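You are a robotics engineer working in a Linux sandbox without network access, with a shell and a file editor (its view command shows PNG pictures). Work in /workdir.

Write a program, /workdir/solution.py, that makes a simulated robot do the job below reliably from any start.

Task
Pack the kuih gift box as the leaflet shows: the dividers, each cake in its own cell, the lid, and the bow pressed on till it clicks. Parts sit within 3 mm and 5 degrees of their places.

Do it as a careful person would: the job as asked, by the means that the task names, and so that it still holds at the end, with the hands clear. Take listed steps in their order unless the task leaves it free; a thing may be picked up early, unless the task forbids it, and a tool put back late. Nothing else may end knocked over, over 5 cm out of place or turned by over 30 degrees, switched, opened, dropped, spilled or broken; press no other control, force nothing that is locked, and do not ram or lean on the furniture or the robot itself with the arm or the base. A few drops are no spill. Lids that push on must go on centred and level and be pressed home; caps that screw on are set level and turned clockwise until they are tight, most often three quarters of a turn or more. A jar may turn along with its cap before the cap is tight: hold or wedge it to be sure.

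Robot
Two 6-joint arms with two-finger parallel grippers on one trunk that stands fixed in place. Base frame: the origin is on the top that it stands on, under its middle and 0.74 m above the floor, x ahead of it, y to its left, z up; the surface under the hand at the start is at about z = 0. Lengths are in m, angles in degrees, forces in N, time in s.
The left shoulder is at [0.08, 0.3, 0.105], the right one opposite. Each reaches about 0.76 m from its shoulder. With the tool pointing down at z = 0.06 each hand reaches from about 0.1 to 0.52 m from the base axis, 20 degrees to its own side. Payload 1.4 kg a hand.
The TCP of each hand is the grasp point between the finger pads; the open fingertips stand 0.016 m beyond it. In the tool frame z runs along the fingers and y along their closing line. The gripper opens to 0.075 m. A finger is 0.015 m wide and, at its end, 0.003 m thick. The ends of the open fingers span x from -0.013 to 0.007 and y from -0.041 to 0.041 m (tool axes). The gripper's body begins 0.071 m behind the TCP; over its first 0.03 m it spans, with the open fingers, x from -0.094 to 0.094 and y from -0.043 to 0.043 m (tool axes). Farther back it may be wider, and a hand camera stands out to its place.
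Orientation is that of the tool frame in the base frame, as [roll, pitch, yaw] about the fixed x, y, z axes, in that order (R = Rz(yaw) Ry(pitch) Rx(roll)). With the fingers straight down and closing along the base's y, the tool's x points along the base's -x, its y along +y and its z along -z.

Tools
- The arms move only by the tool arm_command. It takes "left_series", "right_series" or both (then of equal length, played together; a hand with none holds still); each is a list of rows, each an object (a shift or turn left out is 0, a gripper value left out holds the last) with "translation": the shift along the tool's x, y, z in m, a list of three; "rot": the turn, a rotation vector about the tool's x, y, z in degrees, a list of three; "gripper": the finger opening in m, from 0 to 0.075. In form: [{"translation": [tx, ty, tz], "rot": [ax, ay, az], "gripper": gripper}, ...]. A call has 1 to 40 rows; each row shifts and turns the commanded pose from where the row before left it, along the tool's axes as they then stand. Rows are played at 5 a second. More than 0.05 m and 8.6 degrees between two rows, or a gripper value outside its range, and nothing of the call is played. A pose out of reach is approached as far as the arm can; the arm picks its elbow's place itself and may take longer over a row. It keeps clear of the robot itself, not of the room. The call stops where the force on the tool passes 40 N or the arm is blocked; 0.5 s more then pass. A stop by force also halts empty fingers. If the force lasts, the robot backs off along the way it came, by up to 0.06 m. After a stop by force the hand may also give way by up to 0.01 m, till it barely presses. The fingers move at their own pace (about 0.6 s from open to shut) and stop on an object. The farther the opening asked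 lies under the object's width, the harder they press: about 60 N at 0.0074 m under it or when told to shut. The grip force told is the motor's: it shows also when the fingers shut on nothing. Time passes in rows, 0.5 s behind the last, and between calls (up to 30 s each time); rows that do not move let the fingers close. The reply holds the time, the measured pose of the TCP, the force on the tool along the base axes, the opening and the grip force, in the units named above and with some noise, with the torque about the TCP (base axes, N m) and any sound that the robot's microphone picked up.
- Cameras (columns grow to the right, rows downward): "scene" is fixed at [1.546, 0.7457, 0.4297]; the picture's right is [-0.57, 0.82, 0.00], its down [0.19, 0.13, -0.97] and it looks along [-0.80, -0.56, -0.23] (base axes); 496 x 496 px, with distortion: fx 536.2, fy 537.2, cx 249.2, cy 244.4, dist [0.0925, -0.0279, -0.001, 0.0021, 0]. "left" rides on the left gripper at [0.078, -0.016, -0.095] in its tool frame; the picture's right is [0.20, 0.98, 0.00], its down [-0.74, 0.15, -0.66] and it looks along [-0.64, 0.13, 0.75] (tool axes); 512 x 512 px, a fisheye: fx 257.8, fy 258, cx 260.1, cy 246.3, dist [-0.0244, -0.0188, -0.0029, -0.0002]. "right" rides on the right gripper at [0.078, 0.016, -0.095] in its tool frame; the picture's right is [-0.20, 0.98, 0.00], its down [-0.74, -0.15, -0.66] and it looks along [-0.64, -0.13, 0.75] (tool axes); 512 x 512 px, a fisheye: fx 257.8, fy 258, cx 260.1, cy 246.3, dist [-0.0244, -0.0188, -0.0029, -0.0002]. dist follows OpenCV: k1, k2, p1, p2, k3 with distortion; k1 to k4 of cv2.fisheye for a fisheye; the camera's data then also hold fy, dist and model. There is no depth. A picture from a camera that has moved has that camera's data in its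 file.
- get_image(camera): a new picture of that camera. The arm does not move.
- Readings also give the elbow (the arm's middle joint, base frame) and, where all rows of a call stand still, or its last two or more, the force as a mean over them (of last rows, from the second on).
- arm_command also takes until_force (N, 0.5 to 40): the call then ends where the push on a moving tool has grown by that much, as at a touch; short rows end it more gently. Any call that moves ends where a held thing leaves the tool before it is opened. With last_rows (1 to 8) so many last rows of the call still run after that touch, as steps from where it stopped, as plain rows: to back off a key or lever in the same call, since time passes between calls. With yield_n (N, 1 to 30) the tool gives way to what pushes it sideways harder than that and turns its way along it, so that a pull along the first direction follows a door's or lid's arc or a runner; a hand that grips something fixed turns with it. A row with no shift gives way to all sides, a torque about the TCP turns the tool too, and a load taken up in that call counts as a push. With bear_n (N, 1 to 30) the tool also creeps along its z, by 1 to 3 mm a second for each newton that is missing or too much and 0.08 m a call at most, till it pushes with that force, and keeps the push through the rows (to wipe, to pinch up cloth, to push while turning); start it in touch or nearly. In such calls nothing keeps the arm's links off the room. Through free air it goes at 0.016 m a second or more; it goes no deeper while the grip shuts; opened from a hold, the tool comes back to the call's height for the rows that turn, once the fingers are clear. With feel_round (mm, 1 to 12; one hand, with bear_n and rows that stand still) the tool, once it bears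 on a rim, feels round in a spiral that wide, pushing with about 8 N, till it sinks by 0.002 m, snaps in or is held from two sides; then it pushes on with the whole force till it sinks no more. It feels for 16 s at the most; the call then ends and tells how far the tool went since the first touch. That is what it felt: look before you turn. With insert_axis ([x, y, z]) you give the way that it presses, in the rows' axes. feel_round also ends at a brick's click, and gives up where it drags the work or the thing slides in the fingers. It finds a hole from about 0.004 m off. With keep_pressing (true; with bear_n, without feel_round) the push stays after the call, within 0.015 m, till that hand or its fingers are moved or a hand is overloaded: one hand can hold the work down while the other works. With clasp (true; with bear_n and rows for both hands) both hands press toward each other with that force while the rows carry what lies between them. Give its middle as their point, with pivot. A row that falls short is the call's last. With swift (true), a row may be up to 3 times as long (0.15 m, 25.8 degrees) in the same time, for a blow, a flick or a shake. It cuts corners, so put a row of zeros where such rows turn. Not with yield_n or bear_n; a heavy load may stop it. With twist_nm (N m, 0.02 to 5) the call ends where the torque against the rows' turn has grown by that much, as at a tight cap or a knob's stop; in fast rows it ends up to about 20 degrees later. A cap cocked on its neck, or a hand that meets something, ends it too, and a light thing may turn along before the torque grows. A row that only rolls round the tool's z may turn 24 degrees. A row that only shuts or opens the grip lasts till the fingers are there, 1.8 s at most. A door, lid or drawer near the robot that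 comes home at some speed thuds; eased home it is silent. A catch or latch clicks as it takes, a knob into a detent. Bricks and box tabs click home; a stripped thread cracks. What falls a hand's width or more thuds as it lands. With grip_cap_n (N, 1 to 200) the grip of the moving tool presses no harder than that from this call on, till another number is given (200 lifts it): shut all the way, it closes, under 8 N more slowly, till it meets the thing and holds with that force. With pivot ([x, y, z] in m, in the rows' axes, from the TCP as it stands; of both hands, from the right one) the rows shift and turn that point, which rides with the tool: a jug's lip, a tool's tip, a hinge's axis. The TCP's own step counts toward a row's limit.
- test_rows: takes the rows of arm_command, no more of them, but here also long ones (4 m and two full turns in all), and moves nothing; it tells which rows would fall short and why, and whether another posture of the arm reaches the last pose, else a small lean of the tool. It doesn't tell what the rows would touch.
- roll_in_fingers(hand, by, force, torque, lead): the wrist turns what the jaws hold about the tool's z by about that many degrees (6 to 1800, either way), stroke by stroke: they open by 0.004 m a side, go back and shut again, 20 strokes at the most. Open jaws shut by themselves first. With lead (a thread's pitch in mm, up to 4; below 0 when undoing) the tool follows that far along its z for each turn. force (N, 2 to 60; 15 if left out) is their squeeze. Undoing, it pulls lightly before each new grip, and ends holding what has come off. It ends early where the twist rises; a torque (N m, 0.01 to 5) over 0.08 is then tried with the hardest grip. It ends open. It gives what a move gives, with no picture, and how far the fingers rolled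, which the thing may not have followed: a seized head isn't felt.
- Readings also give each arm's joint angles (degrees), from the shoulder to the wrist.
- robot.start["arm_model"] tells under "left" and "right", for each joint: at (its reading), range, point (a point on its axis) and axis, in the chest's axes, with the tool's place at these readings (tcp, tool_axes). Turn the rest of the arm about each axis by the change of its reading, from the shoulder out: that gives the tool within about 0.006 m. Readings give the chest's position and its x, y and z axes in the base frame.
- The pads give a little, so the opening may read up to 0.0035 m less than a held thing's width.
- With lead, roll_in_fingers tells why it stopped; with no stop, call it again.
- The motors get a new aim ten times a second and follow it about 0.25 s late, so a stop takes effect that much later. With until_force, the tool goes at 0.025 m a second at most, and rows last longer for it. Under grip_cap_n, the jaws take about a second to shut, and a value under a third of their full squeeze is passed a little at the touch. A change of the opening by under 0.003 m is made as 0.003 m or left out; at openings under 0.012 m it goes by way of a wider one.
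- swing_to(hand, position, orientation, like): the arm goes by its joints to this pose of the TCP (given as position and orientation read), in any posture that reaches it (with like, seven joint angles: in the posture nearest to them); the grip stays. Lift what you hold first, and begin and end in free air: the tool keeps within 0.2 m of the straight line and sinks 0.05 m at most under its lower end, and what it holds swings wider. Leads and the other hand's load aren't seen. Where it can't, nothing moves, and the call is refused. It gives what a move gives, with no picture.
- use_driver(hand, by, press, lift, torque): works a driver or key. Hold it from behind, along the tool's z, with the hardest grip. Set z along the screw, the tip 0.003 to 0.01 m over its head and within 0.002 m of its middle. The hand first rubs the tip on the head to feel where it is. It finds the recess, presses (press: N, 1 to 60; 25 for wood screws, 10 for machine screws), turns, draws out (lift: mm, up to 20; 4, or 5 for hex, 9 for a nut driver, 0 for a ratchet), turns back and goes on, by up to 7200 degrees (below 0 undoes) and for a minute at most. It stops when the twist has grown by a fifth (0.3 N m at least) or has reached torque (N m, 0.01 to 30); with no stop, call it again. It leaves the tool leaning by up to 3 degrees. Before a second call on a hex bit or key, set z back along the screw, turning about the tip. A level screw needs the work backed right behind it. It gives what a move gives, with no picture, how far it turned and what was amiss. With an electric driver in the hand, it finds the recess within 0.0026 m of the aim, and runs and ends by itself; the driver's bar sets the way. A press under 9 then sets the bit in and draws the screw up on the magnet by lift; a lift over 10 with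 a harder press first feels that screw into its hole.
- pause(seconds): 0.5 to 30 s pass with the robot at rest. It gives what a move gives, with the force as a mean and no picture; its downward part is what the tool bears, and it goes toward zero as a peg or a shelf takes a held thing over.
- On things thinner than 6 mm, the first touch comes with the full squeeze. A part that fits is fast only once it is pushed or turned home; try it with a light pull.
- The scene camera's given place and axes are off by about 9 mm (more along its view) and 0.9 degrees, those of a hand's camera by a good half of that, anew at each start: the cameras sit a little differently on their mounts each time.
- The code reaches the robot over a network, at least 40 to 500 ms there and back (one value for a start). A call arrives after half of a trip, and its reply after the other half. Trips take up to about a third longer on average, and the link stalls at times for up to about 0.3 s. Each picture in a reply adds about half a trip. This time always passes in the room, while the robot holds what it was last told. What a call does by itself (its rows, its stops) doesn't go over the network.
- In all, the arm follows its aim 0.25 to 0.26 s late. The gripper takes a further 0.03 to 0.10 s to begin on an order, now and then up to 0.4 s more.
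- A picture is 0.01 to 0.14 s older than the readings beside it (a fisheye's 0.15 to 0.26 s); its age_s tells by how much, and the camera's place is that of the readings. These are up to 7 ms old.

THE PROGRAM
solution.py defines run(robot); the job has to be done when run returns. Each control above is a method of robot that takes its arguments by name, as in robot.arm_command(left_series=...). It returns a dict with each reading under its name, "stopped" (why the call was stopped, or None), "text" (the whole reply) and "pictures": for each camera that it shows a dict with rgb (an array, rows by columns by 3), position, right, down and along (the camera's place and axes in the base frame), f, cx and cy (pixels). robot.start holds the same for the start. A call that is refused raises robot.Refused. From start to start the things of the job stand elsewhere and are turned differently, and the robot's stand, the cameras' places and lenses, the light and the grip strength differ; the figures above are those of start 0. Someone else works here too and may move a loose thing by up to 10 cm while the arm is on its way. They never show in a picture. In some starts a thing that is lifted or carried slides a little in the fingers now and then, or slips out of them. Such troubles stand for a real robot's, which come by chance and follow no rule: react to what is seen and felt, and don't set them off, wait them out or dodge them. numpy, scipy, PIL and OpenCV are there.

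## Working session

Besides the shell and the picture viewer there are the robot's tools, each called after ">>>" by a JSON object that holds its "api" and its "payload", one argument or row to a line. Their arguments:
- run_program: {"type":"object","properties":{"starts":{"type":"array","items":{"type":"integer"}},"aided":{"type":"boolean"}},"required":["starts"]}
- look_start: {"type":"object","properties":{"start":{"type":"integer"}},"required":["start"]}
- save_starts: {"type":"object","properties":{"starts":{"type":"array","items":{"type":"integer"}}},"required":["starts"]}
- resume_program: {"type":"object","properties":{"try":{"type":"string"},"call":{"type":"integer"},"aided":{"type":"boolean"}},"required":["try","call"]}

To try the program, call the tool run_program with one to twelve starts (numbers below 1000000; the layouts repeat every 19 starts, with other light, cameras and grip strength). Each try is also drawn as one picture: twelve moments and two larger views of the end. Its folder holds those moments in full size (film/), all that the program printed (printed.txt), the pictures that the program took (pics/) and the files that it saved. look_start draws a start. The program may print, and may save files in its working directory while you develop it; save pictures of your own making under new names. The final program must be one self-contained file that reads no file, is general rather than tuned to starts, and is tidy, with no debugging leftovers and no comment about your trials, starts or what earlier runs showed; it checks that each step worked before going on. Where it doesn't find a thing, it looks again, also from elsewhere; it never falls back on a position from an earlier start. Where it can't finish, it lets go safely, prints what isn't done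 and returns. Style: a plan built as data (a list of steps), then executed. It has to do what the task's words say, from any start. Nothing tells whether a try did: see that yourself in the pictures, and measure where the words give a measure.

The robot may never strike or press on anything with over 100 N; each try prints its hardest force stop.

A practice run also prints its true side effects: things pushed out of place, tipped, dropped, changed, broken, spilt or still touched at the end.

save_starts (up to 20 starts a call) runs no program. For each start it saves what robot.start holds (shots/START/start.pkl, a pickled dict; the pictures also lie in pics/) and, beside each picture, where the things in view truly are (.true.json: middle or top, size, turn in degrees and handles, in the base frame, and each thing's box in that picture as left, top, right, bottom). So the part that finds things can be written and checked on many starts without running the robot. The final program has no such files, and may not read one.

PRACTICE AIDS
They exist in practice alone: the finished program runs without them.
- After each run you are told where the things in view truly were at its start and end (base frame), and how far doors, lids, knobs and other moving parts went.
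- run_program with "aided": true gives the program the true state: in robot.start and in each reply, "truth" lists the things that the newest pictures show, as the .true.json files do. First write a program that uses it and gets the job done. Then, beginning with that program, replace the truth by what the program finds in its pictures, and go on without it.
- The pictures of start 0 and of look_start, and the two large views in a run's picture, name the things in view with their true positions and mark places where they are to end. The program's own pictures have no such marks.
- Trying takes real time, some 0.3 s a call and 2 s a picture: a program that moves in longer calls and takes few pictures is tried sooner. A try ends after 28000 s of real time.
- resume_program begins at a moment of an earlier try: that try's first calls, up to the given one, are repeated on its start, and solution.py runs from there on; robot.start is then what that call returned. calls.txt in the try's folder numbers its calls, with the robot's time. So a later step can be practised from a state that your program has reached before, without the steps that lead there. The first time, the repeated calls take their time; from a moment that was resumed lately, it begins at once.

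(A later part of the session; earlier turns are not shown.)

```bash
cd /workdir/dev; cat src/c_seeing.py src/d_belief.py
```

```text
# ---------------------------------------------------------------- pictures

PALETTE = np.array(list(COLOUR.values()), float)
LUMA = np.array([.3, .59, .11])
SCATTER = .3 ** 2 * PALETTE[:, :, None] * PALETTE[:, None] + 9 ** 2 * np.eye(3)


def contrasts():
    """For each pair of stuffs, the mix of red, green and blue that steps by one between them in any shade."""
    step = PALETTE[:, None] - PALETTE
    mix = np.linalg.solve(SCATTER[:, None] + SCATTER, step[..., None])[..., 0]
    power = (mix * step).sum(-1, keepdims=True)
    mix, plainness = mix / np.maximum(power, 1.5), np.clip(power[..., 0] / 8, .1, 1) * (power[..., 0] > .6)
    for lit, behind in [(top, 'shade') for top in ('pink', 'yellow', 'blue', 'green')] + [('yellow', 'lemon')]:
        pair = STUFF.index(lit), STUFF.index(behind)
        mix[pair], plainness[pair] = 2 * LUMA / (PALETTE[pair[0]] @ LUMA), .6
    return mix, plainness


CONTRAST, PLAINNESS = contrasts()
HUES = dict(blue=(90, 165, .25), pink=(10, 65, .33), red=(-40, 10, .5), yellow=(-102, -45, .27),
            green=(-142, -102, .3), ribbon=(-178, -138, .3))    # from and to in degrees, least saturation


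class View:
    """A fisheye picture, balanced on the table's colour. Points are given in the camera's axes."""

    def __init__(self, picture, pose, balance):
        self.focus = np.array([picture['f'], picture['fy']])
        self.centre, self.bend = np.array([picture['cx'], picture['cy']]), np.r_[picture['dist'][::-1], 1]
        rgb = picture['rgb'].astype(np.float32)
        self.pixels = np.dstack(np.meshgrid(*map(np.arange, rgb.shape[1::-1])))
        self.lit = (norm(self.pixels - self.centre) < 262).astype(np.uint8)
        self.clear = self.lit.copy()
        self.balance = self.table_colour(rgb[::4, ::4], pose, balance)
        self.image = rgb * (PALETTE[0] / self.balance).astype(np.float32)

    def table_colour(self, rgb, pose, known):
        rays = self.rays(self.pixels[::4, ::4]) @ pose[:3, :3].T
        red, green, blue = np.moveaxis(rgb + 1, -1, 0)
        pink = ((rays[..., 2] < -pose[2, 3]) & (green > 50) & (red > 1.06 * green) & (red < 1.5 * green)
                & (red * blue > 1.02 * green ** 2) & (blue < 1.15 * green))
        if pink.sum() < 100:
            return known
        return np.median(rgb[pink & (green >= np.median(green[pink]))], axis=0)

    def project(self, points):
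        r = np.hypot(points[..., 0], points[..., 1]) + 1e-12
        angle = np.arctan2(r, points[..., 2])
        scale = angle * np.polyval(self.bend, np.minimum(angle, 1.3) ** 2) / r
        return points[..., :2] * scale[..., None] * self.focus + self.centre

    def rays(self, pixels):
        xy = (pixels - self.centre) / self.focus
        angle = r = norm(xy)[..., None] + 1e-12
        for _ in range(6):
            angle = r / np.polyval(self.bend, np.minimum(angle, 1.3) ** 2)
        return np.concatenate([xy * np.sin(angle) / r, np.cos(angle)], -1)

    @staticmethod
    def sample(image, pixels, how=cv2.INTER_LINEAR):
        count = pixels.size // 2
        spots = np.zeros((count // 512 + 1, 512, 2), np.float32)
        spots.reshape(-1, 2)[:count] = pixels.reshape(-1, 2)
        values = cv2.remap(image, spots, None, how).reshape((-1,) + image.shape[2:])
        return values[:count].reshape(pixels.shape[:-1] + image.shape[2:])

    def sees(self, pixels):
        return self.sample(self.clear, pixels, cv2.INTER_NEAREST) > 0

    def cover(self, shape, pose, margin=3):
        """Marks the pixels as hidden that a shape stands in front of."""
        t = np.linspace(0, 1, 16)[:, None, None]
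        for k in range(len(shape.stuff)):
            edges = shape.edges[shape.owners == k]
            points = apply(pose, (edges[:, 0] * (1 - t) + edges[:, 1] * t).reshape(-1, 3))
            points = points[points[:, 2] > .05 * norm(points)]
            if len(points):
                hull = cv2.convexHull(self.project(points).round().astype(np.int32))
                cv2.fillConvexPoly(self.clear, hull, 0)
                cv2.polylines(self.clear, [hull], True, 0, 2 * margin)

    def soft(self):
        return cv2.GaussianBlur(self.image, None, 1.5)

    def tints(self):
        """For each tint a picture that tells how much each pixel has it, from 0 to 1."""
        image = cv2.GaussianBlur(self.image, None, .7)
        red, green, blue = np.moveaxis(np.log(image + 8), -1, 0)
        warm, cool, light = red - green - .08, blue - green + .06, image.mean(-1)
        hue, strength = np.arctan2(cool, warm) / DEG, np.hypot(warm, cool)
        tints = {name: (hue > low) & (hue < high) & (strength > least) for name, (low, high, least) in HUES.items()}
        tints.update(table=(warm > .065) & (warm < .32) & (abs(cool + .03) < .14) & (light > 60),
                     dark=(light < 70) & (strength < .35), pale=(warm < .07) & (strength < .38) & (light > 55),
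                     bright=np.clip(image[..., 1] / cv2.blur(image[..., 1], (25, 25)) - .8, 0, .5) * 2,
                     gilt=np.clip((cv2.medianBlur(cool, 5) + cv2.blur(cool, (15, 15))) / 2 - cool - .02, 0, .08) / .08)
        tints['paper'] = tints['pale'] & (light > .7 * cv2.dilate(light, np.ones((31, 31))))
        return {name: cv2.GaussianBlur(tint.astype(np.float32), None, .8) for name, tint in tints.items()}

    def spot(self, look, camera, free, places, count):
        """The likeliest poses of a thing with this look at the given places, judged by the free pixels."""
        period, rows = look
        free = free.astype(np.float32)

        def rate(poses, tint, wanted, points):
            pixels = self.project(apply(inv(camera) @ poses, np.array(points) * MM))
            seen, has = self.sample(free, pixels), self.sample(self.tints[tint], pixels)
            return ((seen * (has if wanted else 1 - has)).mean(-1) + .05) / (seen.mean(-1) + .25)

        poses = flat(*places.T, np.arctan2(*(camera[:2, 3] - places).T[::-1]))
        poses = poses[rate(poses, *rows[0]) > .45]
        if period == 360:
            poses = poses[np.argsort(norm(poses[:, :3, 3] - camera[:3, 3]))[:1500]]
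        turns = about(2, np.arange(0, period or 1, 6) * DEG)
        scores = np.ones((len(turns), len(poses)))
        for done, row in enumerate(rows, 1):
            alive = np.nonzero(scores > .3 ** done * .5)
            scores[alive] *= rate(poses[alive[1]] @ turns[alive[0]], *row)
            scores[scores < .45 ** len(rows)] = 0
        found, apart = [], max(norm(np.array(rows[1][2])[:, :2]).mean() * MM / 2, .03)
        while len(found) < count and scores.size and scores.max() > 0:
            turn, place = np.unravel_index(scores.argmax(), scores.shape)
            found.append((poses[place] @ turns[turn], scores.max() ** (1 / len(rows))))
            scores[:, norm(poses[:, :3, 3] - poses[place, :3, 3]) < apart] = 0
        return found

    def agreement(self, shape, pose, scene):
        """How many pixels of a shape should show, and the share of them that have its tints."""
        corners = self.project(apply(pose, np.concatenate(shape.corners))).clip(0, 511)
        low, size = corners.min(0), np.ptp(corners, axis=0) + 1e-6
        pixels = low + size * np.random.default_rng(0).random((1200, 2))
        pixels = pixels[self.sees(pixels)]
        rays = self.rays(pixels)
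        depth, stuff = first_hit([(shape, pose)], rays)
        shows = np.isfinite(depth)
        shows[shows] = depth[shows] < first_hit(scene, rays[shows])[0]
        has = [self.sample(self.tints[tint], pixels[shows & (stuff == STUFF.index(name))]) / usual
               for name, (tint, usual) in TINT_OF.items() if STUFF.index(name) in shape.stuff]
        has = np.concatenate(has + [np.zeros(0)])
        return len(has) * size.prod() / 1200, has.sum() / max(len(has), 1)


def first_hit(scene, rays):
    """Distance and stuff of what each camera ray meets first in a scene: a list of (shape, pose)."""
    depth, stuff = np.full(len(rays), np.inf), np.full(len(rays), STUFF.index('far'))
    for shape, pose in scene:
        far, met = shape.hit(-pose[:3, 3] @ pose[:3, :3], rays @ pose[:3, :3])
        depth, stuff = np.minimum(depth, far), np.where(far < depth, met, stuff)
    return depth, stuff


class Outline:
    """Points along the visible outline of a shape, with the colour step to be expected across each."""

    def __init__(self, view, shape, pose, scene):
        eye = -pose[:3, 3] @ pose[:3, :3]
        facing = np.einsum('nkj,nj->nk', shape.edges[:, 2:], eye - shape.edges[:, 0])
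        rim = (facing[:, 0] * facing[:, 1] < 0) & shape.traced[shape.owners]
        edges, owners = shape.edges[rim], shape.owners[rim]
        lengths = norm(view.project(apply(pose, edges[:, 1])) - view.project(apply(pose, edges[:, 0])))
        ends = np.cumsum(np.minimum(lengths, 300))
        gap = np.clip(ends[-1] / 400, 2, 5)
        steps = np.interp(np.arange(.5 * gap, ends[-1] + gap / 2, gap), np.r_[0, ends], np.arange(len(ends) + 1))
        index = np.minimum(steps.astype(int), len(ends) - 1)
        a, b, n1, n2 = np.moveaxis(edges[index], 1, 0)
        points = a + (b - a) * (steps - index)[:, None]
        out = unit(np.cross(b - a, points - eye))
        out *= np.sign((out * (n1 + n2)).sum(1))[:, None]
        far = norm(points - eye)
        on, beside = apply(pose, points), apply(pose, points + out * far[:, None] * 1.5 / view.focus[0])
        depth, back = first_hit([(shape, pose), *scene], unit(np.r_[on, beside]))
        stuff, back = shape.stuff[owners[index]], back[len(on):]
        face = np.where(facing[rim][index, :1] > 0, n1, n2)
        mirrors = (stuff == STUFF.index('card')) & (face[:, 2] < .5) & ((face * (eye - points)).sum(1) < .6 * far)
        keep = (view.sees(view.project(on)) & (depth[:len(on)] > far - .8 * MM) & ~mirrors
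                & (depth[len(on):] > far - 4 * MM) & (PLAINNESS[stuff, back] > 0))
        self.view, self.gap = view, gap
        self.points, self.along, self.out = points[keep], unit(b - a)[keep], out[keep]
        self.stuff, self.back = stuff[keep], back[keep]
        self.contrast = CONTRAST[self.stuff, self.back]

    def pixels(self, pose):
        """Where the points lie in the picture, and their outward normals there."""
        at, ahead, outside = (self.view.project(apply(pose, self.points + 1e-4 * step))
                              for step in (0, self.along, self.out))
        normal = unit((ahead - at)[..., ::-1] * [1, -1])
        return at, normal * np.sign(((outside - at) * normal).sum(-1, keepdims=True))

    def score(self, poses, width, most=70):
        """How well the colours on both sides of the outline agree, for each of a stack of poses."""
        pick = slice(None, None, len(self.points) // most + 1)
        normal = self.pixels(poses[0])[1][pick]
        at = self.view.project(apply(poses, self.points[pick]))
        inside, outside = at - width * normal, at + width * normal
        step = self.view.sample(self.view.soft, inside) - self.view.sample(self.view.soft, outside)
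        step = np.clip((step * self.contrast[pick]).sum(-1), -.3, .7) / .7
        return np.where(self.view.sees(inside) & self.view.sees(outside), step, .15).mean(-1)

    def seek(self, pose, reach):
        """For each point the likeliest edge within reach pixels: (place, normal, trust).

        Colour tells which edge it is; brightness, which the camera keeps sharper, tells just where it lies.
        """
        at, normal = self.pixels(pose)
        offsets = np.arange(-2 * reach - 8, 2 * reach + 9) / 2
        line = at[:, None] + offsets[:, None] * normal[:, None]
        along = normal[:, None, ::-1] * [1, -1]
        colours = sum(self.view.sample(self.view.image, line + k * along) for k in (-1, 0, 1)) / 3
        colours[~self.view.sees(line)] = np.nan
        slopes = (colours[:, :-6] + 2 * colours[:, 1:-5] + colours[:, 2:-4]
                  - colours[:, 4:-2] - 2 * colours[:, 5:-1] - colours[:, 6:]) / 4
        offsets = offsets[4:-4]
        near = np.exp(-(offsets / reach) ** 2) * (abs(offsets) <= reach)
        rough, height = summit(np.einsum('nsc,nc->ns', slopes, self.contrast), offsets, .5, near)
        step = (PALETTE[self.stuff] - PALETTE[self.back]) @ LUMA
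        light = np.sign(step[:, None]) * (slopes @ LUMA)
        fine, sharp = summit(light, offsets, 60, np.exp(-((offsets - rough[:, None]) / 2) ** 2))
        offset = np.where((abs(step) > 40) & (sharp > 20) & (abs(fine - rough) < 2.8), fine, rough)
        return at + offset[:, None] * normal, normal, np.clip((height - .05) / .15, 0, 1)


def summit(curves, places, most, liking):
    """The place and the height of each curve's best peak; heights count up to a limit, and as they are liked."""
    before, middle, after = curves[:, :-2], curves[:, 1:-1], curves[:, 2:]
    peaks = np.where((middle >= before) & (middle > after) & (liking > 0), middle, 0)
    best = (np.clip(peaks, 0, most) * liking).argmax(1)
    a, b, c, peak = (np.nan_to_num(v[np.arange(len(best)), best]) for v in (before, middle, after, peaks))
    return places[best] + .5 * np.clip((a - c) / np.minimum(2 * (a - 2 * b + c), -1e-6), -.5, .5), peak


class Match:
    """A shape's pose in a view, found from a guess with this covariance (as a twist in the shape's axes).

    offset is the twist from the guess, weight its information matrix, share the part of the outline seen.
    """

    def __init__(self, view, shape, guess, doubt, scene):
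        self.offset, self.weight, self.share, self.length = np.zeros(6), np.zeros((6, 6)), 0., 0.
        trace = lambda: Outline(view, shape, guess @ twist(self.offset), scene)
        outline, prior = trace(), np.linalg.inv(doubt)
        if len(outline.points) < 12:
            return
        self.search(outline, guess, doubt)
        for reach in (5, 4, 3, 2, 2):
            if reach in (5, 3):
                outline = trace()
            if len(outline.points) < 12:
                return
            edge, normal, trust = outline.seek(guess @ twist(self.offset), reach)
            poses = guess @ twist(self.offset + 1e-6 * np.eye(7, 6, -1))
            misses = ((view.project(apply(poses, outline.points)) - edge) * normal).sum(-1)
            miss, J, step = misses[0], (misses[1:] - misses[0]).T / 1e-6, np.zeros(6)
            for width in np.array([3, 2, 1.5, 1, 1, 1]) * max(reach / 4, .7):
                w = trust / (1 + ((miss + J @ step) / width) ** 2) ** 2 * outline.gap / 10
                self.weight = J.T @ (J * w[:, None])
                step = -np.linalg.solve(self.weight + prior, J.T @ (w * miss) + prior @ self.offset)
            self.offset = self.offset + step
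        self.outline, self.miss, self.trust = outline, miss + J @ step, trust
        self.share = np.average(trust * (abs(self.miss) < 1.2), weights=PLAINNESS[outline.stuff, outline.back])
        self.length = len(miss) * outline.gap
        self.pull = prior @ self.offset + self.weight @ self.offset

    def search(self, outline, guess, doubt):
        """Narrows a wide guess down by drawing poses and keeping those that fit the picture best."""
        draws, prior, cloud = np.random.default_rng(0), np.linalg.inv(doubt), doubt
        for _ in range(5):
            offsets = self.offset + draws.normal(size=(500, 6)) @ np.linalg.cholesky(cloud).T * 1.3
            offsets[0] = self.offset
            poses = guess @ twist(offsets)
            scatter = norm(outline.view.project(apply(poses[:40], outline.points[::5])).std(0)).mean()
            if scatter < 1.8:
                return
            score = outline.score(poses, np.clip(scatter / 5, 1.5, 4))
            best = offsets[np.argsort(.008 * (offsets @ prior * offsets).sum(1) - score)[:15]]
            self.offset = best[:3].mean(0) if scatter < 4 else best[0]
            cloud = .7 * np.cov(best.T) + .1 * cloud
# ---------------------------------------------------------------- what is known

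class Belief:
    """One Kalman filter over the errors of both arms, their cameras and the places of all things."""

    def __init__(self):
        self.cover, self.members = np.zeros((0, 0)), []

    def join(self, member, sigma):
        known = len(self.cover)
        self.cover = np.pad(self.cover, (0, len(sigma)))
        self.members.append(member)
        member.slot = slice(known, len(self.cover))
        self.loosen(member, sigma)

    def loosen(self, member, sigma, keep=1.):
        """Adds doubt to a member's part of the state; keep is how much of the old error lasts."""
        self.cover[member.slot] *= keep
        self.cover[:, member.slot] *= keep
        self.cover[member.slot, member.slot] += np.diag(np.square(sigma))

    def fuse(self, J, weight, pull):
        """Takes in a measurement of J @ state that is given in information form."""
        PJ = self.cover @ J.T
        gain = PJ @ np.linalg.inv(np.eye(len(J)) + weight @ J @ PJ)
        self.cover = self.cover - gain @ weight @ PJ.T
        self.cover = (self.cover + self.cover.T) / 2
        for member in self.members:
            member.correct(gain[member.slot] @ pull)


class Node:
    """A pose that is held relative to a parent node (None: the robot's base frame)."""

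    def __init__(self, belief, parent, local, sigma):
        self.belief, self.parent, self.local = belief, parent, local
        belief.join(self, sigma)

    @property
    def pose(self):
        return self.local if self.parent is None else self.parent.pose @ self.local

    def jacobian(self):
        """How the node moves, as a twist in the base frame, with each number of the filter's state."""
        J = np.zeros((6, len(self.belief.cover))) if self.parent is None else self.parent.jacobian()
        J[:, self.slot] += adjoint(self.pose)
        return J

    def correct(self, change):
        self.local = self.local @ twist(change)

    def relabel(self, turn):
        """Turns the node's axes about their z, as a symmetric thing allows."""
        cover, A = self.belief.cover, adjoint(about(2, -turn))
        self.local = self.local @ about(2, turn)
        cover[self.slot] = A @ cover[self.slot]
        cover[:, self.slot] = cover[:, self.slot] @ A.T

    def put(self, parent, pose, sigma):
        """Starts afresh at this pose in the base frame, riding on another parent."""
        self.parent, self.local = parent, pose if parent is None else inv(parent.pose) @ pose
        self.belief.loosen(self, sigma, keep=0)


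class Chain:
    """An arm's nominal kinematics, in closed form and for stacks of poses.

    Joints: heading, shoulder (from upright), elbow (from straight), wrist pitch, wrist yaw, roll.
    """

    def __init__(self, model, chest):
        joints = [0, 1, 3, 4, 5, 6]
        points, axes = np.array(model['point'])[joints] + chest, np.array(model['axis'])[joints]
        tool = frame(np.array(model['tcp']) + chest, np.array(model['tool_axes']).T)
        wrist = points[5] + axes[5] * ((points[4] - points[5]) @ axes[5])
        self.base = points[0] * [1, 1, 0]
        self.shoulder = np.array([norm((points[1] - points[0])[:2]), points[1, 2]])
        self.lengths = norm(np.diff([*points[1:4], wrist], axis=0))
        self.tip = (tool[:3, 3] - wrist) @ tool[:3, :3]
        sense = np.sign([axes[0, 2], 1, 1, 1, axes[4] @ tool[:3, 0], axes[5] @ tool[:3, 2]])
        travel = (np.array(model['range']).T - model['at'])[:, joints] * DEG
        self.low, self.high = np.sort(self.joints(tool) + sense * travel, axis=0)

    def joints(self, tool):
        """The joint angles for a tool pose; the elbow is straight (0) where it is out of reach."""
        wrist = tool[..., :3, 3] - tool[..., :3, :3] @ self.tip - self.base
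        heading = np.arctan2(wrist[..., 1], wrist[..., 0])
        M = about(2, -heading) @ tool
        pitch = np.arctan2(M[..., 0, 2], M[..., 2, 2]) % (2 * np.pi)
        upper, fore, last = self.lengths
        r = norm(wrist[..., :2]) - self.shoulder[0] - last * np.sin(pitch)
        z = wrist[..., 2] - self.shoulder[1] - last * np.cos(pitch)
        elbow = np.arccos(np.clip((r * r + z * z - upper ** 2 - fore ** 2) / (2 * upper * fore), -1, 1))
        lean = np.arctan2(r, z) - np.arctan2(fore * np.sin(elbow), upper + fore * np.cos(elbow))
        return np.stack([heading, lean, elbow, pitch - lean - elbow, -np.arcsin(np.clip(M[..., 1, 2], -1, 1)),
                         np.arctan2(M[..., 1, 0], M[..., 1, 1])], -1)

    def links(self, q):
        """The places of the shoulder, the elbow and the two wrist joints."""
        angles = np.cumsum(q[..., 1:4], -1)
        steps = self.lengths[:, None] * np.stack([np.sin(angles), np.cos(angles)], -1)
        r, z = np.moveaxis(self.shoulder + np.tri(4, 3, -1) @ steps, -1, 0)
        return self.base + np.stack([r * np.cos(q[..., :1]), r * np.sin(q[..., :1]), z], -1)

    def tool(self, q):
        turn = about(2, q[..., 0]) @ about(1, q[..., 1:4].sum(-1)) @ about(0, q[..., 4]) @ about(2, q[..., 5])
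        return frame(self.links(q)[..., 3, :]) @ turn @ frame(self.tip)

    def loads(self, q):
        """The weight's torque on each joint (N m), roughly."""
        links, heading = self.links(q), np.stack([np.cos(q[..., 0]), np.sin(q[..., 0])], -1)
        hand = apply(self.tool(q), [(-.03, 0, -.09)])
        r = (np.concatenate([links, hand], -2)[..., :2] * heading[..., None, :]).sum(-1)
        weights = np.array([0, 10, 7, 6, 7])
        return np.stack([(r[..., k + 1:] - r[..., k:k + 1]) @ weights[k + 1:] for k in range(3)], -1)


class Flange:
    """The tool as it truly stands for given motor angles: joint offsets, sag and a shifted base."""

    LASH = .08 * DEG

    def __init__(self, belief, chain, q):
        self.chain, self.q, self.lash = chain, q, 0.
        self.base = Node(belief, None, frame(chain.base + [.0028, 0, -.0018]) @ about(1, -.75 * DEG),
                         spread(2, 2, 2, .2, .2, .1))
        self.errors = np.array([0, .2, -.3, 0, 0, 0, .05, .055, .3]) * DEG
        belief.join(self, np.array([.5, .4, .4, 2.8, 1.5, 1.8, .03, .03, .1]) * DEG)
        # The arm is set up so that joint offsets leave the TCP in place when it points down at mid reach.
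        middle = chain.joints(frame(chain.base + [.33, 0, .1]) @ about(1, np.pi))
        self.pinned = (chain.tool(middle + 1e-6 * np.eye(6)) - chain.tool(middle))[:, :3, 3].T / 1e-6

    def correct(self, change):
        self.errors = self.errors + change

    def bent(self, q):
        """True minus read joint angles."""
        return self.errors[:6] + (self.errors[6:] * self.chain.loads(q)) @ np.eye(3, 6, 1) + self.lash * np.eye(6)[0]

    def mounting(self):
        return self.base.pose @ frame(-self.chain.base - self.pinned @ self.errors[:6])

    def pose_at(self, q):
        return self.mounting() @ self.chain.tool(q + self.bent(q))

    def joints_for(self, pose):
        q = self.chain.joints(inv(self.mounting()) @ pose)
        return q - self.bent(q - self.bent(q))

    @property
    def pose(self):
        return self.pose_at(self.q)

    def jacobian(self):
        poses = self.mounting() @ self.chain.tool(self.q + self.bent(self.q) + 1e-6 * np.eye(7, 6, -1))
        screws = untwist(poses[1:] @ inv(poses[0])).T / 1e-6
        J = self.base.jacobian()
        J[:, self.slot] = np.c_[screws - np.eye(6, 3) @ self.pinned, screws[:, 1:4] * self.chain.loads(self.q)]
        return J
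```

```bash
cd /workdir/dev; cat src/e_eye.py src/f_arm.py src/g_world.py
```

```text
class Thing(Node):
    """A thing on the table. Its pose counts once it is found; it is missed while it is not seen where it was."""

    def __init__(self, belief, kind):
        super().__init__(belief, None, np.eye(4), np.zeros(6))
        self.kind, self.shape, self.bulk = kind, SHAPES[kind], BULKS[kind]
        self.found, self.missed, self.seen, self.merit = False, False, None, 0.
        self.family = kind.split()[-1]

    def put(self, parent, pose, sigma):
        super().put(parent, pose, sigma)
        self.shape = (TOPS if isinstance(parent, Thing) and self.kind in TOPS else SHAPES)[self.kind]

    def squeeze(self, opening):
        """A cake or the bow gives way between the pads."""
        if self.family in ('cake', 'bow'):
            shape = SHAPES[self.kind]
            self.shape = shape.squeezed(self.local[1, :3], np.clip(opening / 2 / shape.high[1], .5, 1))


GROUND = Shape([('table', brick((-1500, 1500), (-1500, 1500), (-10, 0)))])
WOBBLE = spread(.6, .6, .6, .15, .15, .15)      # what the arm's model leaves unexplained in a new posture
BLUR = spread(.25, .25, .25, .12, .12, .12)     # what a match gets wrong however clear the picture is
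NUDGE = spread(3, 3, .3, .1, .1, 3)             # how far a resting thing may have been pushed unnoticed


class Eye:
    """One hand's tool and camera as nodes of the filter."""

    def __init__(self, belief, side, start):
        self.belief, self.side = belief, side
        self.chain = Chain(start['arm_model'][side], np.round(start['chest position'], 3))
        picture = start['pictures'][side]
        axes = np.array([picture['right'], picture['down'], picture['along']]).T
        read = self.told(start)
        self.flange = Flange(belief, self.chain, self.chain.joints(read))
        self.tool = Node(belief, self.flange, np.eye(4), WOBBLE)
        mount = inv(read) @ frame(picture['position'], Rotation.from_matrix(axes).as_matrix())
        self.camera = Node(belief, self.tool, mount, spread(3.5, 3.5, 3.5, .5, .5, .5))
        self.opening, self.balance, self.view = start[side + '_width'], PALETTE[0], None

    def told(self, reply):
        turn = Rotation.from_euler('xyz', reply[self.side + '_orientation'], degrees=True)
        return frame(reply[self.side + '_position'], turn.as_matrix())

    def moved(self, q):
        """Takes in new motor angles: the gears' play changes sides and the unexplained error fades."""
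        flange, change = self.flange, q - self.flange.q
        flange.q, flange.lash = q, np.clip(flange.lash - change[0], -flange.LASH, flange.LASH)
        keep = np.exp(-norm(change) / .6)
        self.tool.local = twist(keep * untwist(self.tool.local))
        self.belief.loosen(self.tool, WOBBLE * np.sqrt(1 - keep ** 2), keep)

    def take(self, picture, empty):
        """Makes a picture the current view; empty fingers in it tell how the camera sits."""
        self.view = View(picture, self.camera.pose, self.balance)
        self.balance, hand = self.view.balance, hand_shape(round(self.opening / MM * 2) / 2)
        self.fingers = None
        if empty:
            self.fingers = match = self.match(self.tool, hand, [], spread(.3, .3, .3, .1, .1, .1))
            if match.share > .5:
                self.accept(self.tool, match, spread(.5, .3, .5, .5, .5, .5))
        self.view.cover(hand, inv(self.camera.local))

    def relation(self, node):
        """How a node's pose as the camera sees it depends on the filter's state."""
        return adjoint(inv(node.pose)) @ (node.jacobian() - self.camera.jacobian())

    def scene(self, things):
        seen_from = inv(self.camera.pose)
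        return [(GROUND, seen_from)] + [(thing.shape, seen_from @ thing.pose) for thing in things]

    def match(self, node, shape, others, slack):
        J = self.relation(node)
        doubt = J @ self.belief.cover @ J.T + np.diag(slack ** 2)
        return Match(self.view, shape, inv(self.camera.pose) @ node.pose, doubt, self.scene(others))

    def accept(self, node, match, blur=BLUR, slack=None):
        """Feeds a match to the filter. One that disagrees with it is put down to the thing having moved."""
        J, soften = self.relation(node), np.linalg.inv(np.eye(6) + match.weight * blur ** 2)
        weight, pull = soften @ match.weight, soften @ match.pull
        doubt = J @ self.belief.cover @ J.T
        scaled = np.linalg.solve(np.eye(6) + weight @ doubt, pull)
        rest = match.offset - doubt @ scaled
        match.surprise = scaled @ doubt @ scaled + rest @ weight @ rest
        if slack is not None and match.surprise > 20:
            self.belief.loosen(node, slack)
        self.belief.fuse(J, weight, pull)
# ---------------------------------------------------------------- moving

class Setback(Exception):
    """A move or a check did not go as meant; the things in doubt are looked for and the step is tried afresh."""

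    def __init__(self, what, *doubted):
        super().__init__(what)
        self.doubted = doubted


FRICTION = np.array([.14, .35, .13, .2, .22, .17]) * DEG     # how far each joint trails its command
STIFFNESS = 550                                              # of the arm in touch (N a metre)


class Arm(Eye):
    """One arm. Poses are true ones in the base frame, except aim: the commanded pose, as the robot reads it."""

    def __init__(self, robot, belief, side):
        super().__init__(belief, side, robot.start)
        self.robot, self.aim, self.lead = robot, self.told(robot.start), np.zeros(6)
        self.held, self.reply, self.clicks, self.shunned = None, robot.start, 0, []
        self.camera_y = round(self.camera.local[1, 3] / MM)

    @property
    def q(self):
        return self.flange.q

    @property
    def pose(self):
        return self.tool.pose

    @property
    def force(self):
        return np.array(self.reply.get(self.side + '_mean force', self.reply[self.side + '_ft_force']))

    @property
    def squeeze(self):
        return self.reply[self.side + '_grip_force']

    def joints_for(self, poses):
        return self.flange.joints_for(poses)

    def strain(self, q):
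        """How awkward each posture is: 0 at best, infinite where a joint is at its end or the reach runs out."""
        room = np.minimum(q - self.chain.low, self.chain.high - q) / DEG
        room[..., 2] = np.minimum(room[..., 2], (q[..., 2] / DEG - 10) / 2)
        dislike = sum(6 * np.exp(-(norm(q - shunned) / .25) ** 2) for shunned in self.shunned)
        return np.where(room.min(-1) > 1, (4 / (np.maximum(room, 1) + 3)).sum(-1) - .4 + dislike, np.inf)

    def balls(self, q, opening=None):
        """Balls that fill the hand and the arm's links in each posture."""
        opening = self.opening if opening is None else opening
        hand = carry(self.flange.pose_at(q), hand_balls(round(opening / MM), self.camera_y))
        parts = np.array([0, .4, .7, 1, 1.2, 1.45, 1.7, 2, 2.5])
        links = np.maximum(1 - abs(parts[:, None] - np.arange(4)), 0) @ self.chain.links(q)
        radii = np.broadcast_to(np.array([50, 40, 40, 55, 65, 55, 45, 42, 42])[:, None] * MM, links.shape[:-1] + (1,))
        return np.concatenate([hand, np.concatenate([links, radii], -1)], -2)

    def send(self, poses, grip=None, **options):
        """Commands these poses, one a row; tells why the robot stopped short, if it did."""
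        steps = untwist(inv(np.r_[[self.aim], poses[:-1]]) @ poses)
        rows = [dict(translation=step[:3].tolist(), rot=(step[3:] / DEG).tolist()) for step in steps]
        if grip is not None:
            rows[0]['gripper'] = float(np.clip(grip, 0, .075))
        for first in range(0, len(rows), 40):
            self.reply = self.robot.arm_command(**{self.side + '_series': rows[first:first + 40]}, **options)
            self.aim = poses[min(first + 40, len(rows)) - 1]
            self.moved(self.chain.joints(self.told(self.reply)))
            self.opening = self.reply[self.side + '_width']
            self.clicks += any(sound in str(self.reply.get('heard')) for sound in ('snap', 'click'))
            balked = 'out of reach' in self.reply['text']
            if balked:
                self.shunned.append(self.chain.joints(poses[-1]))
            if self.reply['stopped'] or balked:
                self.aim, self.lead = self.told(self.reply), np.zeros(6)
                return self.reply['stopped'] or 'out of reach'

    def follow(self, path, stride, free=False, **options):
        """Moves through these postures by at most stride a row, leading each joint by its friction."""
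        path = np.r_[[self.q], path]
        fine = np.concatenate([np.linspace(a, b, 12)[1:] for a, b in zip(path, path[1:])])
        start, leads = self.chain.joints(self.aim), [self.lead]
        for change in np.diff(fine, axis=0, prepend=path[:1]):
            leads.append(np.clip(leads[-1] + 3 * change, -FRICTION, FRICTION))
        fine = np.r_[[start], fine + leads[1:] + np.linspace(1, 0, len(fine))[:, None] * (start - self.q - self.lead)]
        poses = self.chain.tool(fine)
        steps = untwist(inv(poses[:-1]) @ poses[1:])
        way = np.r_[0, np.cumsum(np.maximum(norm(steps[:, :3]) / stride,
                                            norm(steps[:, 3:]) / min(stride * 5, 7.5 * DEG)) + 1e-9)]
        marks = np.linspace(0, way[-1], int(way[-1]) + 2)[1:]
        if way[-1] > 2:
            marks = np.r_[marks[0] / 3, marks[:-1], marks[-1] - marks[0] / 3, marks[-1]]
        rows = np.stack([np.interp(marks, way, joint) for joint in fine.T], -1)
        rows = np.r_[rows, rows[-1:].repeat(2 * free, 0)]
        self.lead = leads[-1]
        stopped = self.send(self.chain.tool(rows), **options)
        if free and not stopped:
            self.aim = self.chain.tool(rows[-1] + .3 * (self.q + self.lead - rows[-1]))
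        return stopped

    def line(self, *goals, stride=.01, **options):
        """Moves the tool straight to each of these poses in turn."""
        poses = [between(a, b, np.linspace(0, 1, 9)[1:]) for a, b in zip([self.pose, *goals], goals)]
        path = self.joints_for(np.concatenate(poses) @ inv(self.tool.local))
        if (path[:, 2] < 2 * DEG).any() or (path < self.chain.low).any() or (path > self.chain.high).any():
            raise Setback('the way is out of reach')
        return self.follow(path, stride, **options)

    def miss(self, goal, lever=.04):
        """How far the tool is from a pose; height counts half, a turn as it shows at the end of the lever."""
        return np.hypot(norm((goal - self.pose)[:3, 3] * [1, 1, .5]), lever * apart(goal, self.pose)[1])

    def settle(self, goal, within=.8 * MM, lever=.04):
        """Brings the tool to rest closely at a pose in free air."""
        for _ in range(5):
            if self.miss(goal, lever) < within:
                return
            if self.line(goal, free=True) or (self.pose - goal)[2, 3] > 5 * MM and self.force[2] > 10:
                raise Setback('the hand met something')

    def press(self, force):
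        """Leans straight down, harder and harder, till the tool bears this force or something clicks."""
        clicks = self.clicks
        for _ in range(16):
            depth = np.clip((force + 2 - self.force[2]) / STIFFNESS, 3 * MM, 8 * MM)
            if self.send((shift(z=-depth) @ self.aim)[None].repeat(3, 0)) or self.clicks > clicks or self.force[2] > force:
                break
        self.send(between(self.aim, shift(z=-2 * MM) @ self.told(self.reply), [.25, .5, .75, 1]))
        return self.clicks > clicks

    def grip(self, opening, force=200):
        """Moves the fingers till they rest, pressing with no more than this force; tells their opening."""
        for _ in range(5):
            before = self.opening
            self.send(self.aim[None].repeat(2, 0), grip=opening, grip_cap_n=force)
            if min(abs(self.opening - before), abs(self.opening - opening) / 4) < .4 * MM or self.squeeze > 35:
                break
        return self.opening
# ---------------------------------------------------------------- the table

STOCK = ['box', 'tray', 'rack', 'leaflet', 'lid', 'bow', 'red cake'] + 2 * [
    'yellow divider', 'white divider', 'pink cake', 'yellow cake', 'blue cake', 'green cake']
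CELL = 6 * MM
GRID = np.stack(np.meshgrid(np.arange(-.05, 1.05, CELL), np.arange(-.75, .75, CELL), indexing='ij'), -1)
ROUGH = spread(15, 15, .5, .1, .1, 12)          # how well a thing's pose is known when it is first spotted
SLIP = spread(3, 3, 3, 3, 3, 3)                 # how far a held thing may have slid unnoticed
IN_PADS = spread(3, .3, 3, .3, 3, .3)          # the same for a divider, which the pads keep square
IN_SLOTS = spread(.4, 1.5, 3, 1, 2, 1)
SNUG = spread(.3, .3, .3, .1, .1, .3)


class World:
    """Both arms, and everything on the table as far as it is known."""

    def __init__(self, robot):
        self.robot, self.belief = robot, Belief()
        self.arms = [Arm(robot, self.belief, side) for side in ('left', 'right')]
        self.things = [Thing(self.belief, kind) for kind in STOCK]
        self.box, self.tray, self.rack, self.leaflet, self.lid, self.bow = self.things[:6]
        self.probe = Node(self.belief, None, np.eye(4), ROUGH)
        self.bare = np.zeros(GRID.shape[:2], bool)
        self.looks = 0

    def found(self, *but):
        return [thing for thing in self.things if thing.found and thing not in but]

    def other(self, arm):
        return self.arms[arm is self.arms[0]]

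    def look(self, arm, *wanted):
        """Takes a picture with this hand, follows the things that are known and seeks those that are not.

        Tells whether the wanted things were all seen in it.
        """
        arm.take(self.robot.get_image(camera=arm.side)['pictures'][arm.side], arm.held is None)
        self.looks += 1
        self.mask_robot(arm)
        if arm.held:
            arm.held.squeeze(arm.opening)
        eye = arm.camera.pose[:3, 3]
        things = [thing for thing in self.things if not self.covered(thing)]
        for thing in sorted(things, key=lambda t: (t is not self.box, -t.shape.radius / norm(t.pose[:3, 3] - eye))):
            if thing.found:
                self.track(arm, thing, thing in wanted)
        for thing in things:
            if not thing.found:
                self.seek(arm, thing, .64)
            elif (thing.missed or thing in wanted and thing.merit < .8) and thing.parent is None:
                self.seek(arm, thing, max(.72, thing.merit + .06))
        self.chart(arm)
        return all(thing.seen == self.looks for thing in wanted)

    def mask_robot(self, arm):
        view, seen_from, other = arm.view, inv(arm.camera.pose), self.other(arm)
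        view.cover(TRUNK, seen_from)
        for *centre, radius in carry(seen_from, other.balls(other.q)):
            size = np.arcsin(min((radius + .012) / norm(centre), 1)) * view.focus[0] * 1.15
            cv2.circle(view.clear, view.project(np.array(centre)).round().astype(int).tolist(), int(size), 0, -1)

    def judge(self, arm, node, shape, others, slack):
        """Matches a shape near a node's pose, and rates the match by its edges and its tints."""
        match = arm.match(node, shape, others, slack)
        pose = inv(arm.camera.pose) @ node.pose @ twist(match.offset)
        match.area, match.agrees = arm.view.agreement(shape, pose, arm.scene(others))
        match.merit = min((match.share + min(match.agrees, .9)) / 2, match.share + .17) * (match.length > 60)
        return match

    def blur(self, thing):
        return BLUR * (8 if thing in (self.tray, self.rack, self.leaflet) else 1)

    def covered(self, thing):
        return self.lid.parent is self.box and self.box in (thing, thing.parent) and thing not in (self.lid, self.bow)

    def holder(self, thing):
        return next((arm for arm in self.arms if arm.held is thing), None)

    def slack(self, thing):
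        """How far a thing may have moved unnoticed, by where it is."""
        if 'divider' in thing.kind and thing.parent not in (None, self.rack):
            return IN_SLOTS if thing.parent is self.box else IN_PADS
        return SLIP if self.holder(thing) or thing.parent is self.box and thing.family != 'cake' else NUDGE

    def track(self, arm, thing, wanted):
        """Refines a thing's pose if the picture shows it, and marks it as missed if it should but does not."""
        slack = self.slack(thing)
        match = self.judge(arm, thing, thing.shape, self.found(thing), slack / 3)
        if wanted and match.merit < .8:
            wide = self.judge(arm, thing, thing.shape, self.found(thing), 2.5 * slack)
            if wide.merit > max(match.merit + .1, .72) and wide.length > .6 * match.length:
                match = wide
                self.belief.loosen(thing, 2.5 * slack)
        thing.merit = match.merit
        if match.merit > .62 or match.share > .45 + 30 / (match.length + 1):
            arm.accept(thing, match, self.blur(thing), slack)
            thing.missed, thing.seen = False, self.looks
        elif match.area > 400 and match.length > 90 and match.merit < .45 or match.area > 150 and match.agrees < .25:
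            thing.missed = thing is not self.leaflet

    def unexplained(self, arm, thing, others):
        """The pixels that show neither the robot nor a known thing that could be taken for this one."""
        view, clear = arm.view, arm.view.clear
        view.clear = clear.copy()
        for known in others:
            if not known.missed and known not in (self.box, self.lid) and (known is not self.tray or 'cake' not in thing.kind):
                view.cover(known.shape, inv(arm.camera.pose) @ known.pose, 2)
        free, view.clear = view.clear, clear
        return free

    def places(self, step):
        places = GRID[::step, ::step].reshape(-1, 2)
        if self.leaflet.found:
            places = places[(places - self.leaflet.pose[:2, 3]) @ self.leaflet.pose[:2, 0] > -.25]
        return places

    def seek(self, arm, thing, least):
        """Looks for a thing anywhere in the picture, and takes the best match with more than the least merit."""
        kind = 'full rack' if thing is self.rack else thing.kind
        if 'divider' in kind and not self.rack.found or 'cake' in kind and not self.tray.found:
            return
        others = [other for other in self.found(thing) if other.parent is not thing]
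        shape, look, best = SHAPES[kind], LOOKS[kind], None
        places = self.places(3 if thing is self.leaflet else 2 if thing in (self.box, self.tray) else 1)
        for pose, score in arm.view.spot(look, arm.camera.pose, self.unexplained(arm, thing, others), places, 4):
            if norm(pose[:3, 3] - arm.camera.pose[:3, 3]) > .8 or thing is self.leaflet and score < .68:
                continue
            for turn in [0] if look[0] or kind in ('bow', 'red cake') else [0, 30, 60]:
                guess = pose @ flat(0, 0, turn * DEG, self.level(kind, pose))
                self.probe.put(None, guess, ROUGH)
                match = self.judge(arm, self.probe, shape, others, SNUG)
                fit = guess @ twist(match.offset)
                if DEBUG and kind in DEBUG:
                    print('   seek', kind, fit[:2, 3].round(2), 'sc %.2f sh %.2f len %d area %d agr %.2f' % (score, match.share, match.length, match.area, match.agrees))
                if match.merit > least and not any(twin.kind == kind and norm((twin.pose - fit)[:3, 3]) < .015 for twin in others):
                    least, best = match.merit, (guess, match)
            if least > .88:
                break
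        if best:
            known, yaw = thing.found, yaw_of(thing.pose)
            thing.put(None, best[0], ROUGH)
            arm.accept(thing, best[1], self.blur(thing))
            if known and thing is self.box:
                thing.relabel(np.round((yaw - yaw_of(thing.pose)) / (np.pi / 2)) * np.pi / 2)
            thing.found, thing.missed, thing.seen, thing.merit = True, False, self.looks, least
            if thing is self.rack and not known:
                self.fill_rack()

    def fill_rack(self):
        for kind, y in SLOTS:
            divider = next(thing for thing in self.things if thing.kind == kind and not thing.found)
            divider.put(self.rack, self.rack.pose @ shift(0, y * MM, 6 * MM), spread(2, .5, .3, .5, .1, .3))
            divider.found = True

    def level(self, kind, pose):
        """The height of what a thing of this kind stands on at this place."""
        for holder, height in ((self.tray, 4 * MM), (self.box, FLOOR)):
            if holder.found and holder.kind != kind and (abs((inv(holder.pose) @ pose)[:2, 3]) < holder.shape.high[0]).all():
                return height
        return 0.

    def chart(self, arm):
        """Notes the spots of the table that this picture shows to be bare."""
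        if any(thing.seen == self.looks for thing in self.things):
            points = apply(inv(arm.camera.pose), np.insert(GRID, 2, 0, -1))
            bare = cv2.erode(arm.view.tints['table'] * arm.view.clear, np.ones((5, 5)))
            self.bare |= (arm.view.sample(bare, arm.view.project(points)) > .8) & (norm(points) < .7)

    @staticmethod
    def cells(points):
        """Where points lie on the grid, as pixels."""
        return ((points[..., :2] - GRID[0, 0]) / CELL)[..., ::-1]

    def floor_plan(self, *but):
        """For each spot of the grid, how far it is from the table's edge and from the things on it."""
        table, taken = self.bare.astype(np.uint8), np.zeros(self.bare.shape, np.uint8)
        for thing in self.found():
            for corners in thing.bulk.corners:
                hull = cv2.convexHull(self.cells(apply(thing.pose, corners)).round().astype(np.int32))
                cv2.fillConvexPoly(table, hull, int(thing is not self.leaflet))
                if thing not in but and thing.parent not in but:
                    cv2.fillConvexPoly(taken, hull, 1)
        table = cv2.morphologyEx(table, cv2.MORPH_CLOSE, np.ones((15, 15)))
        taken[TRUNK.gap(np.eye(4), np.insert(GRID, [2, 2], .02, -1)[..., None, :]) < 0] = 1
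        return cv2.distanceTransform(table * (1 - taken), cv2.DIST_L2, 5) * CELL - CELL
```

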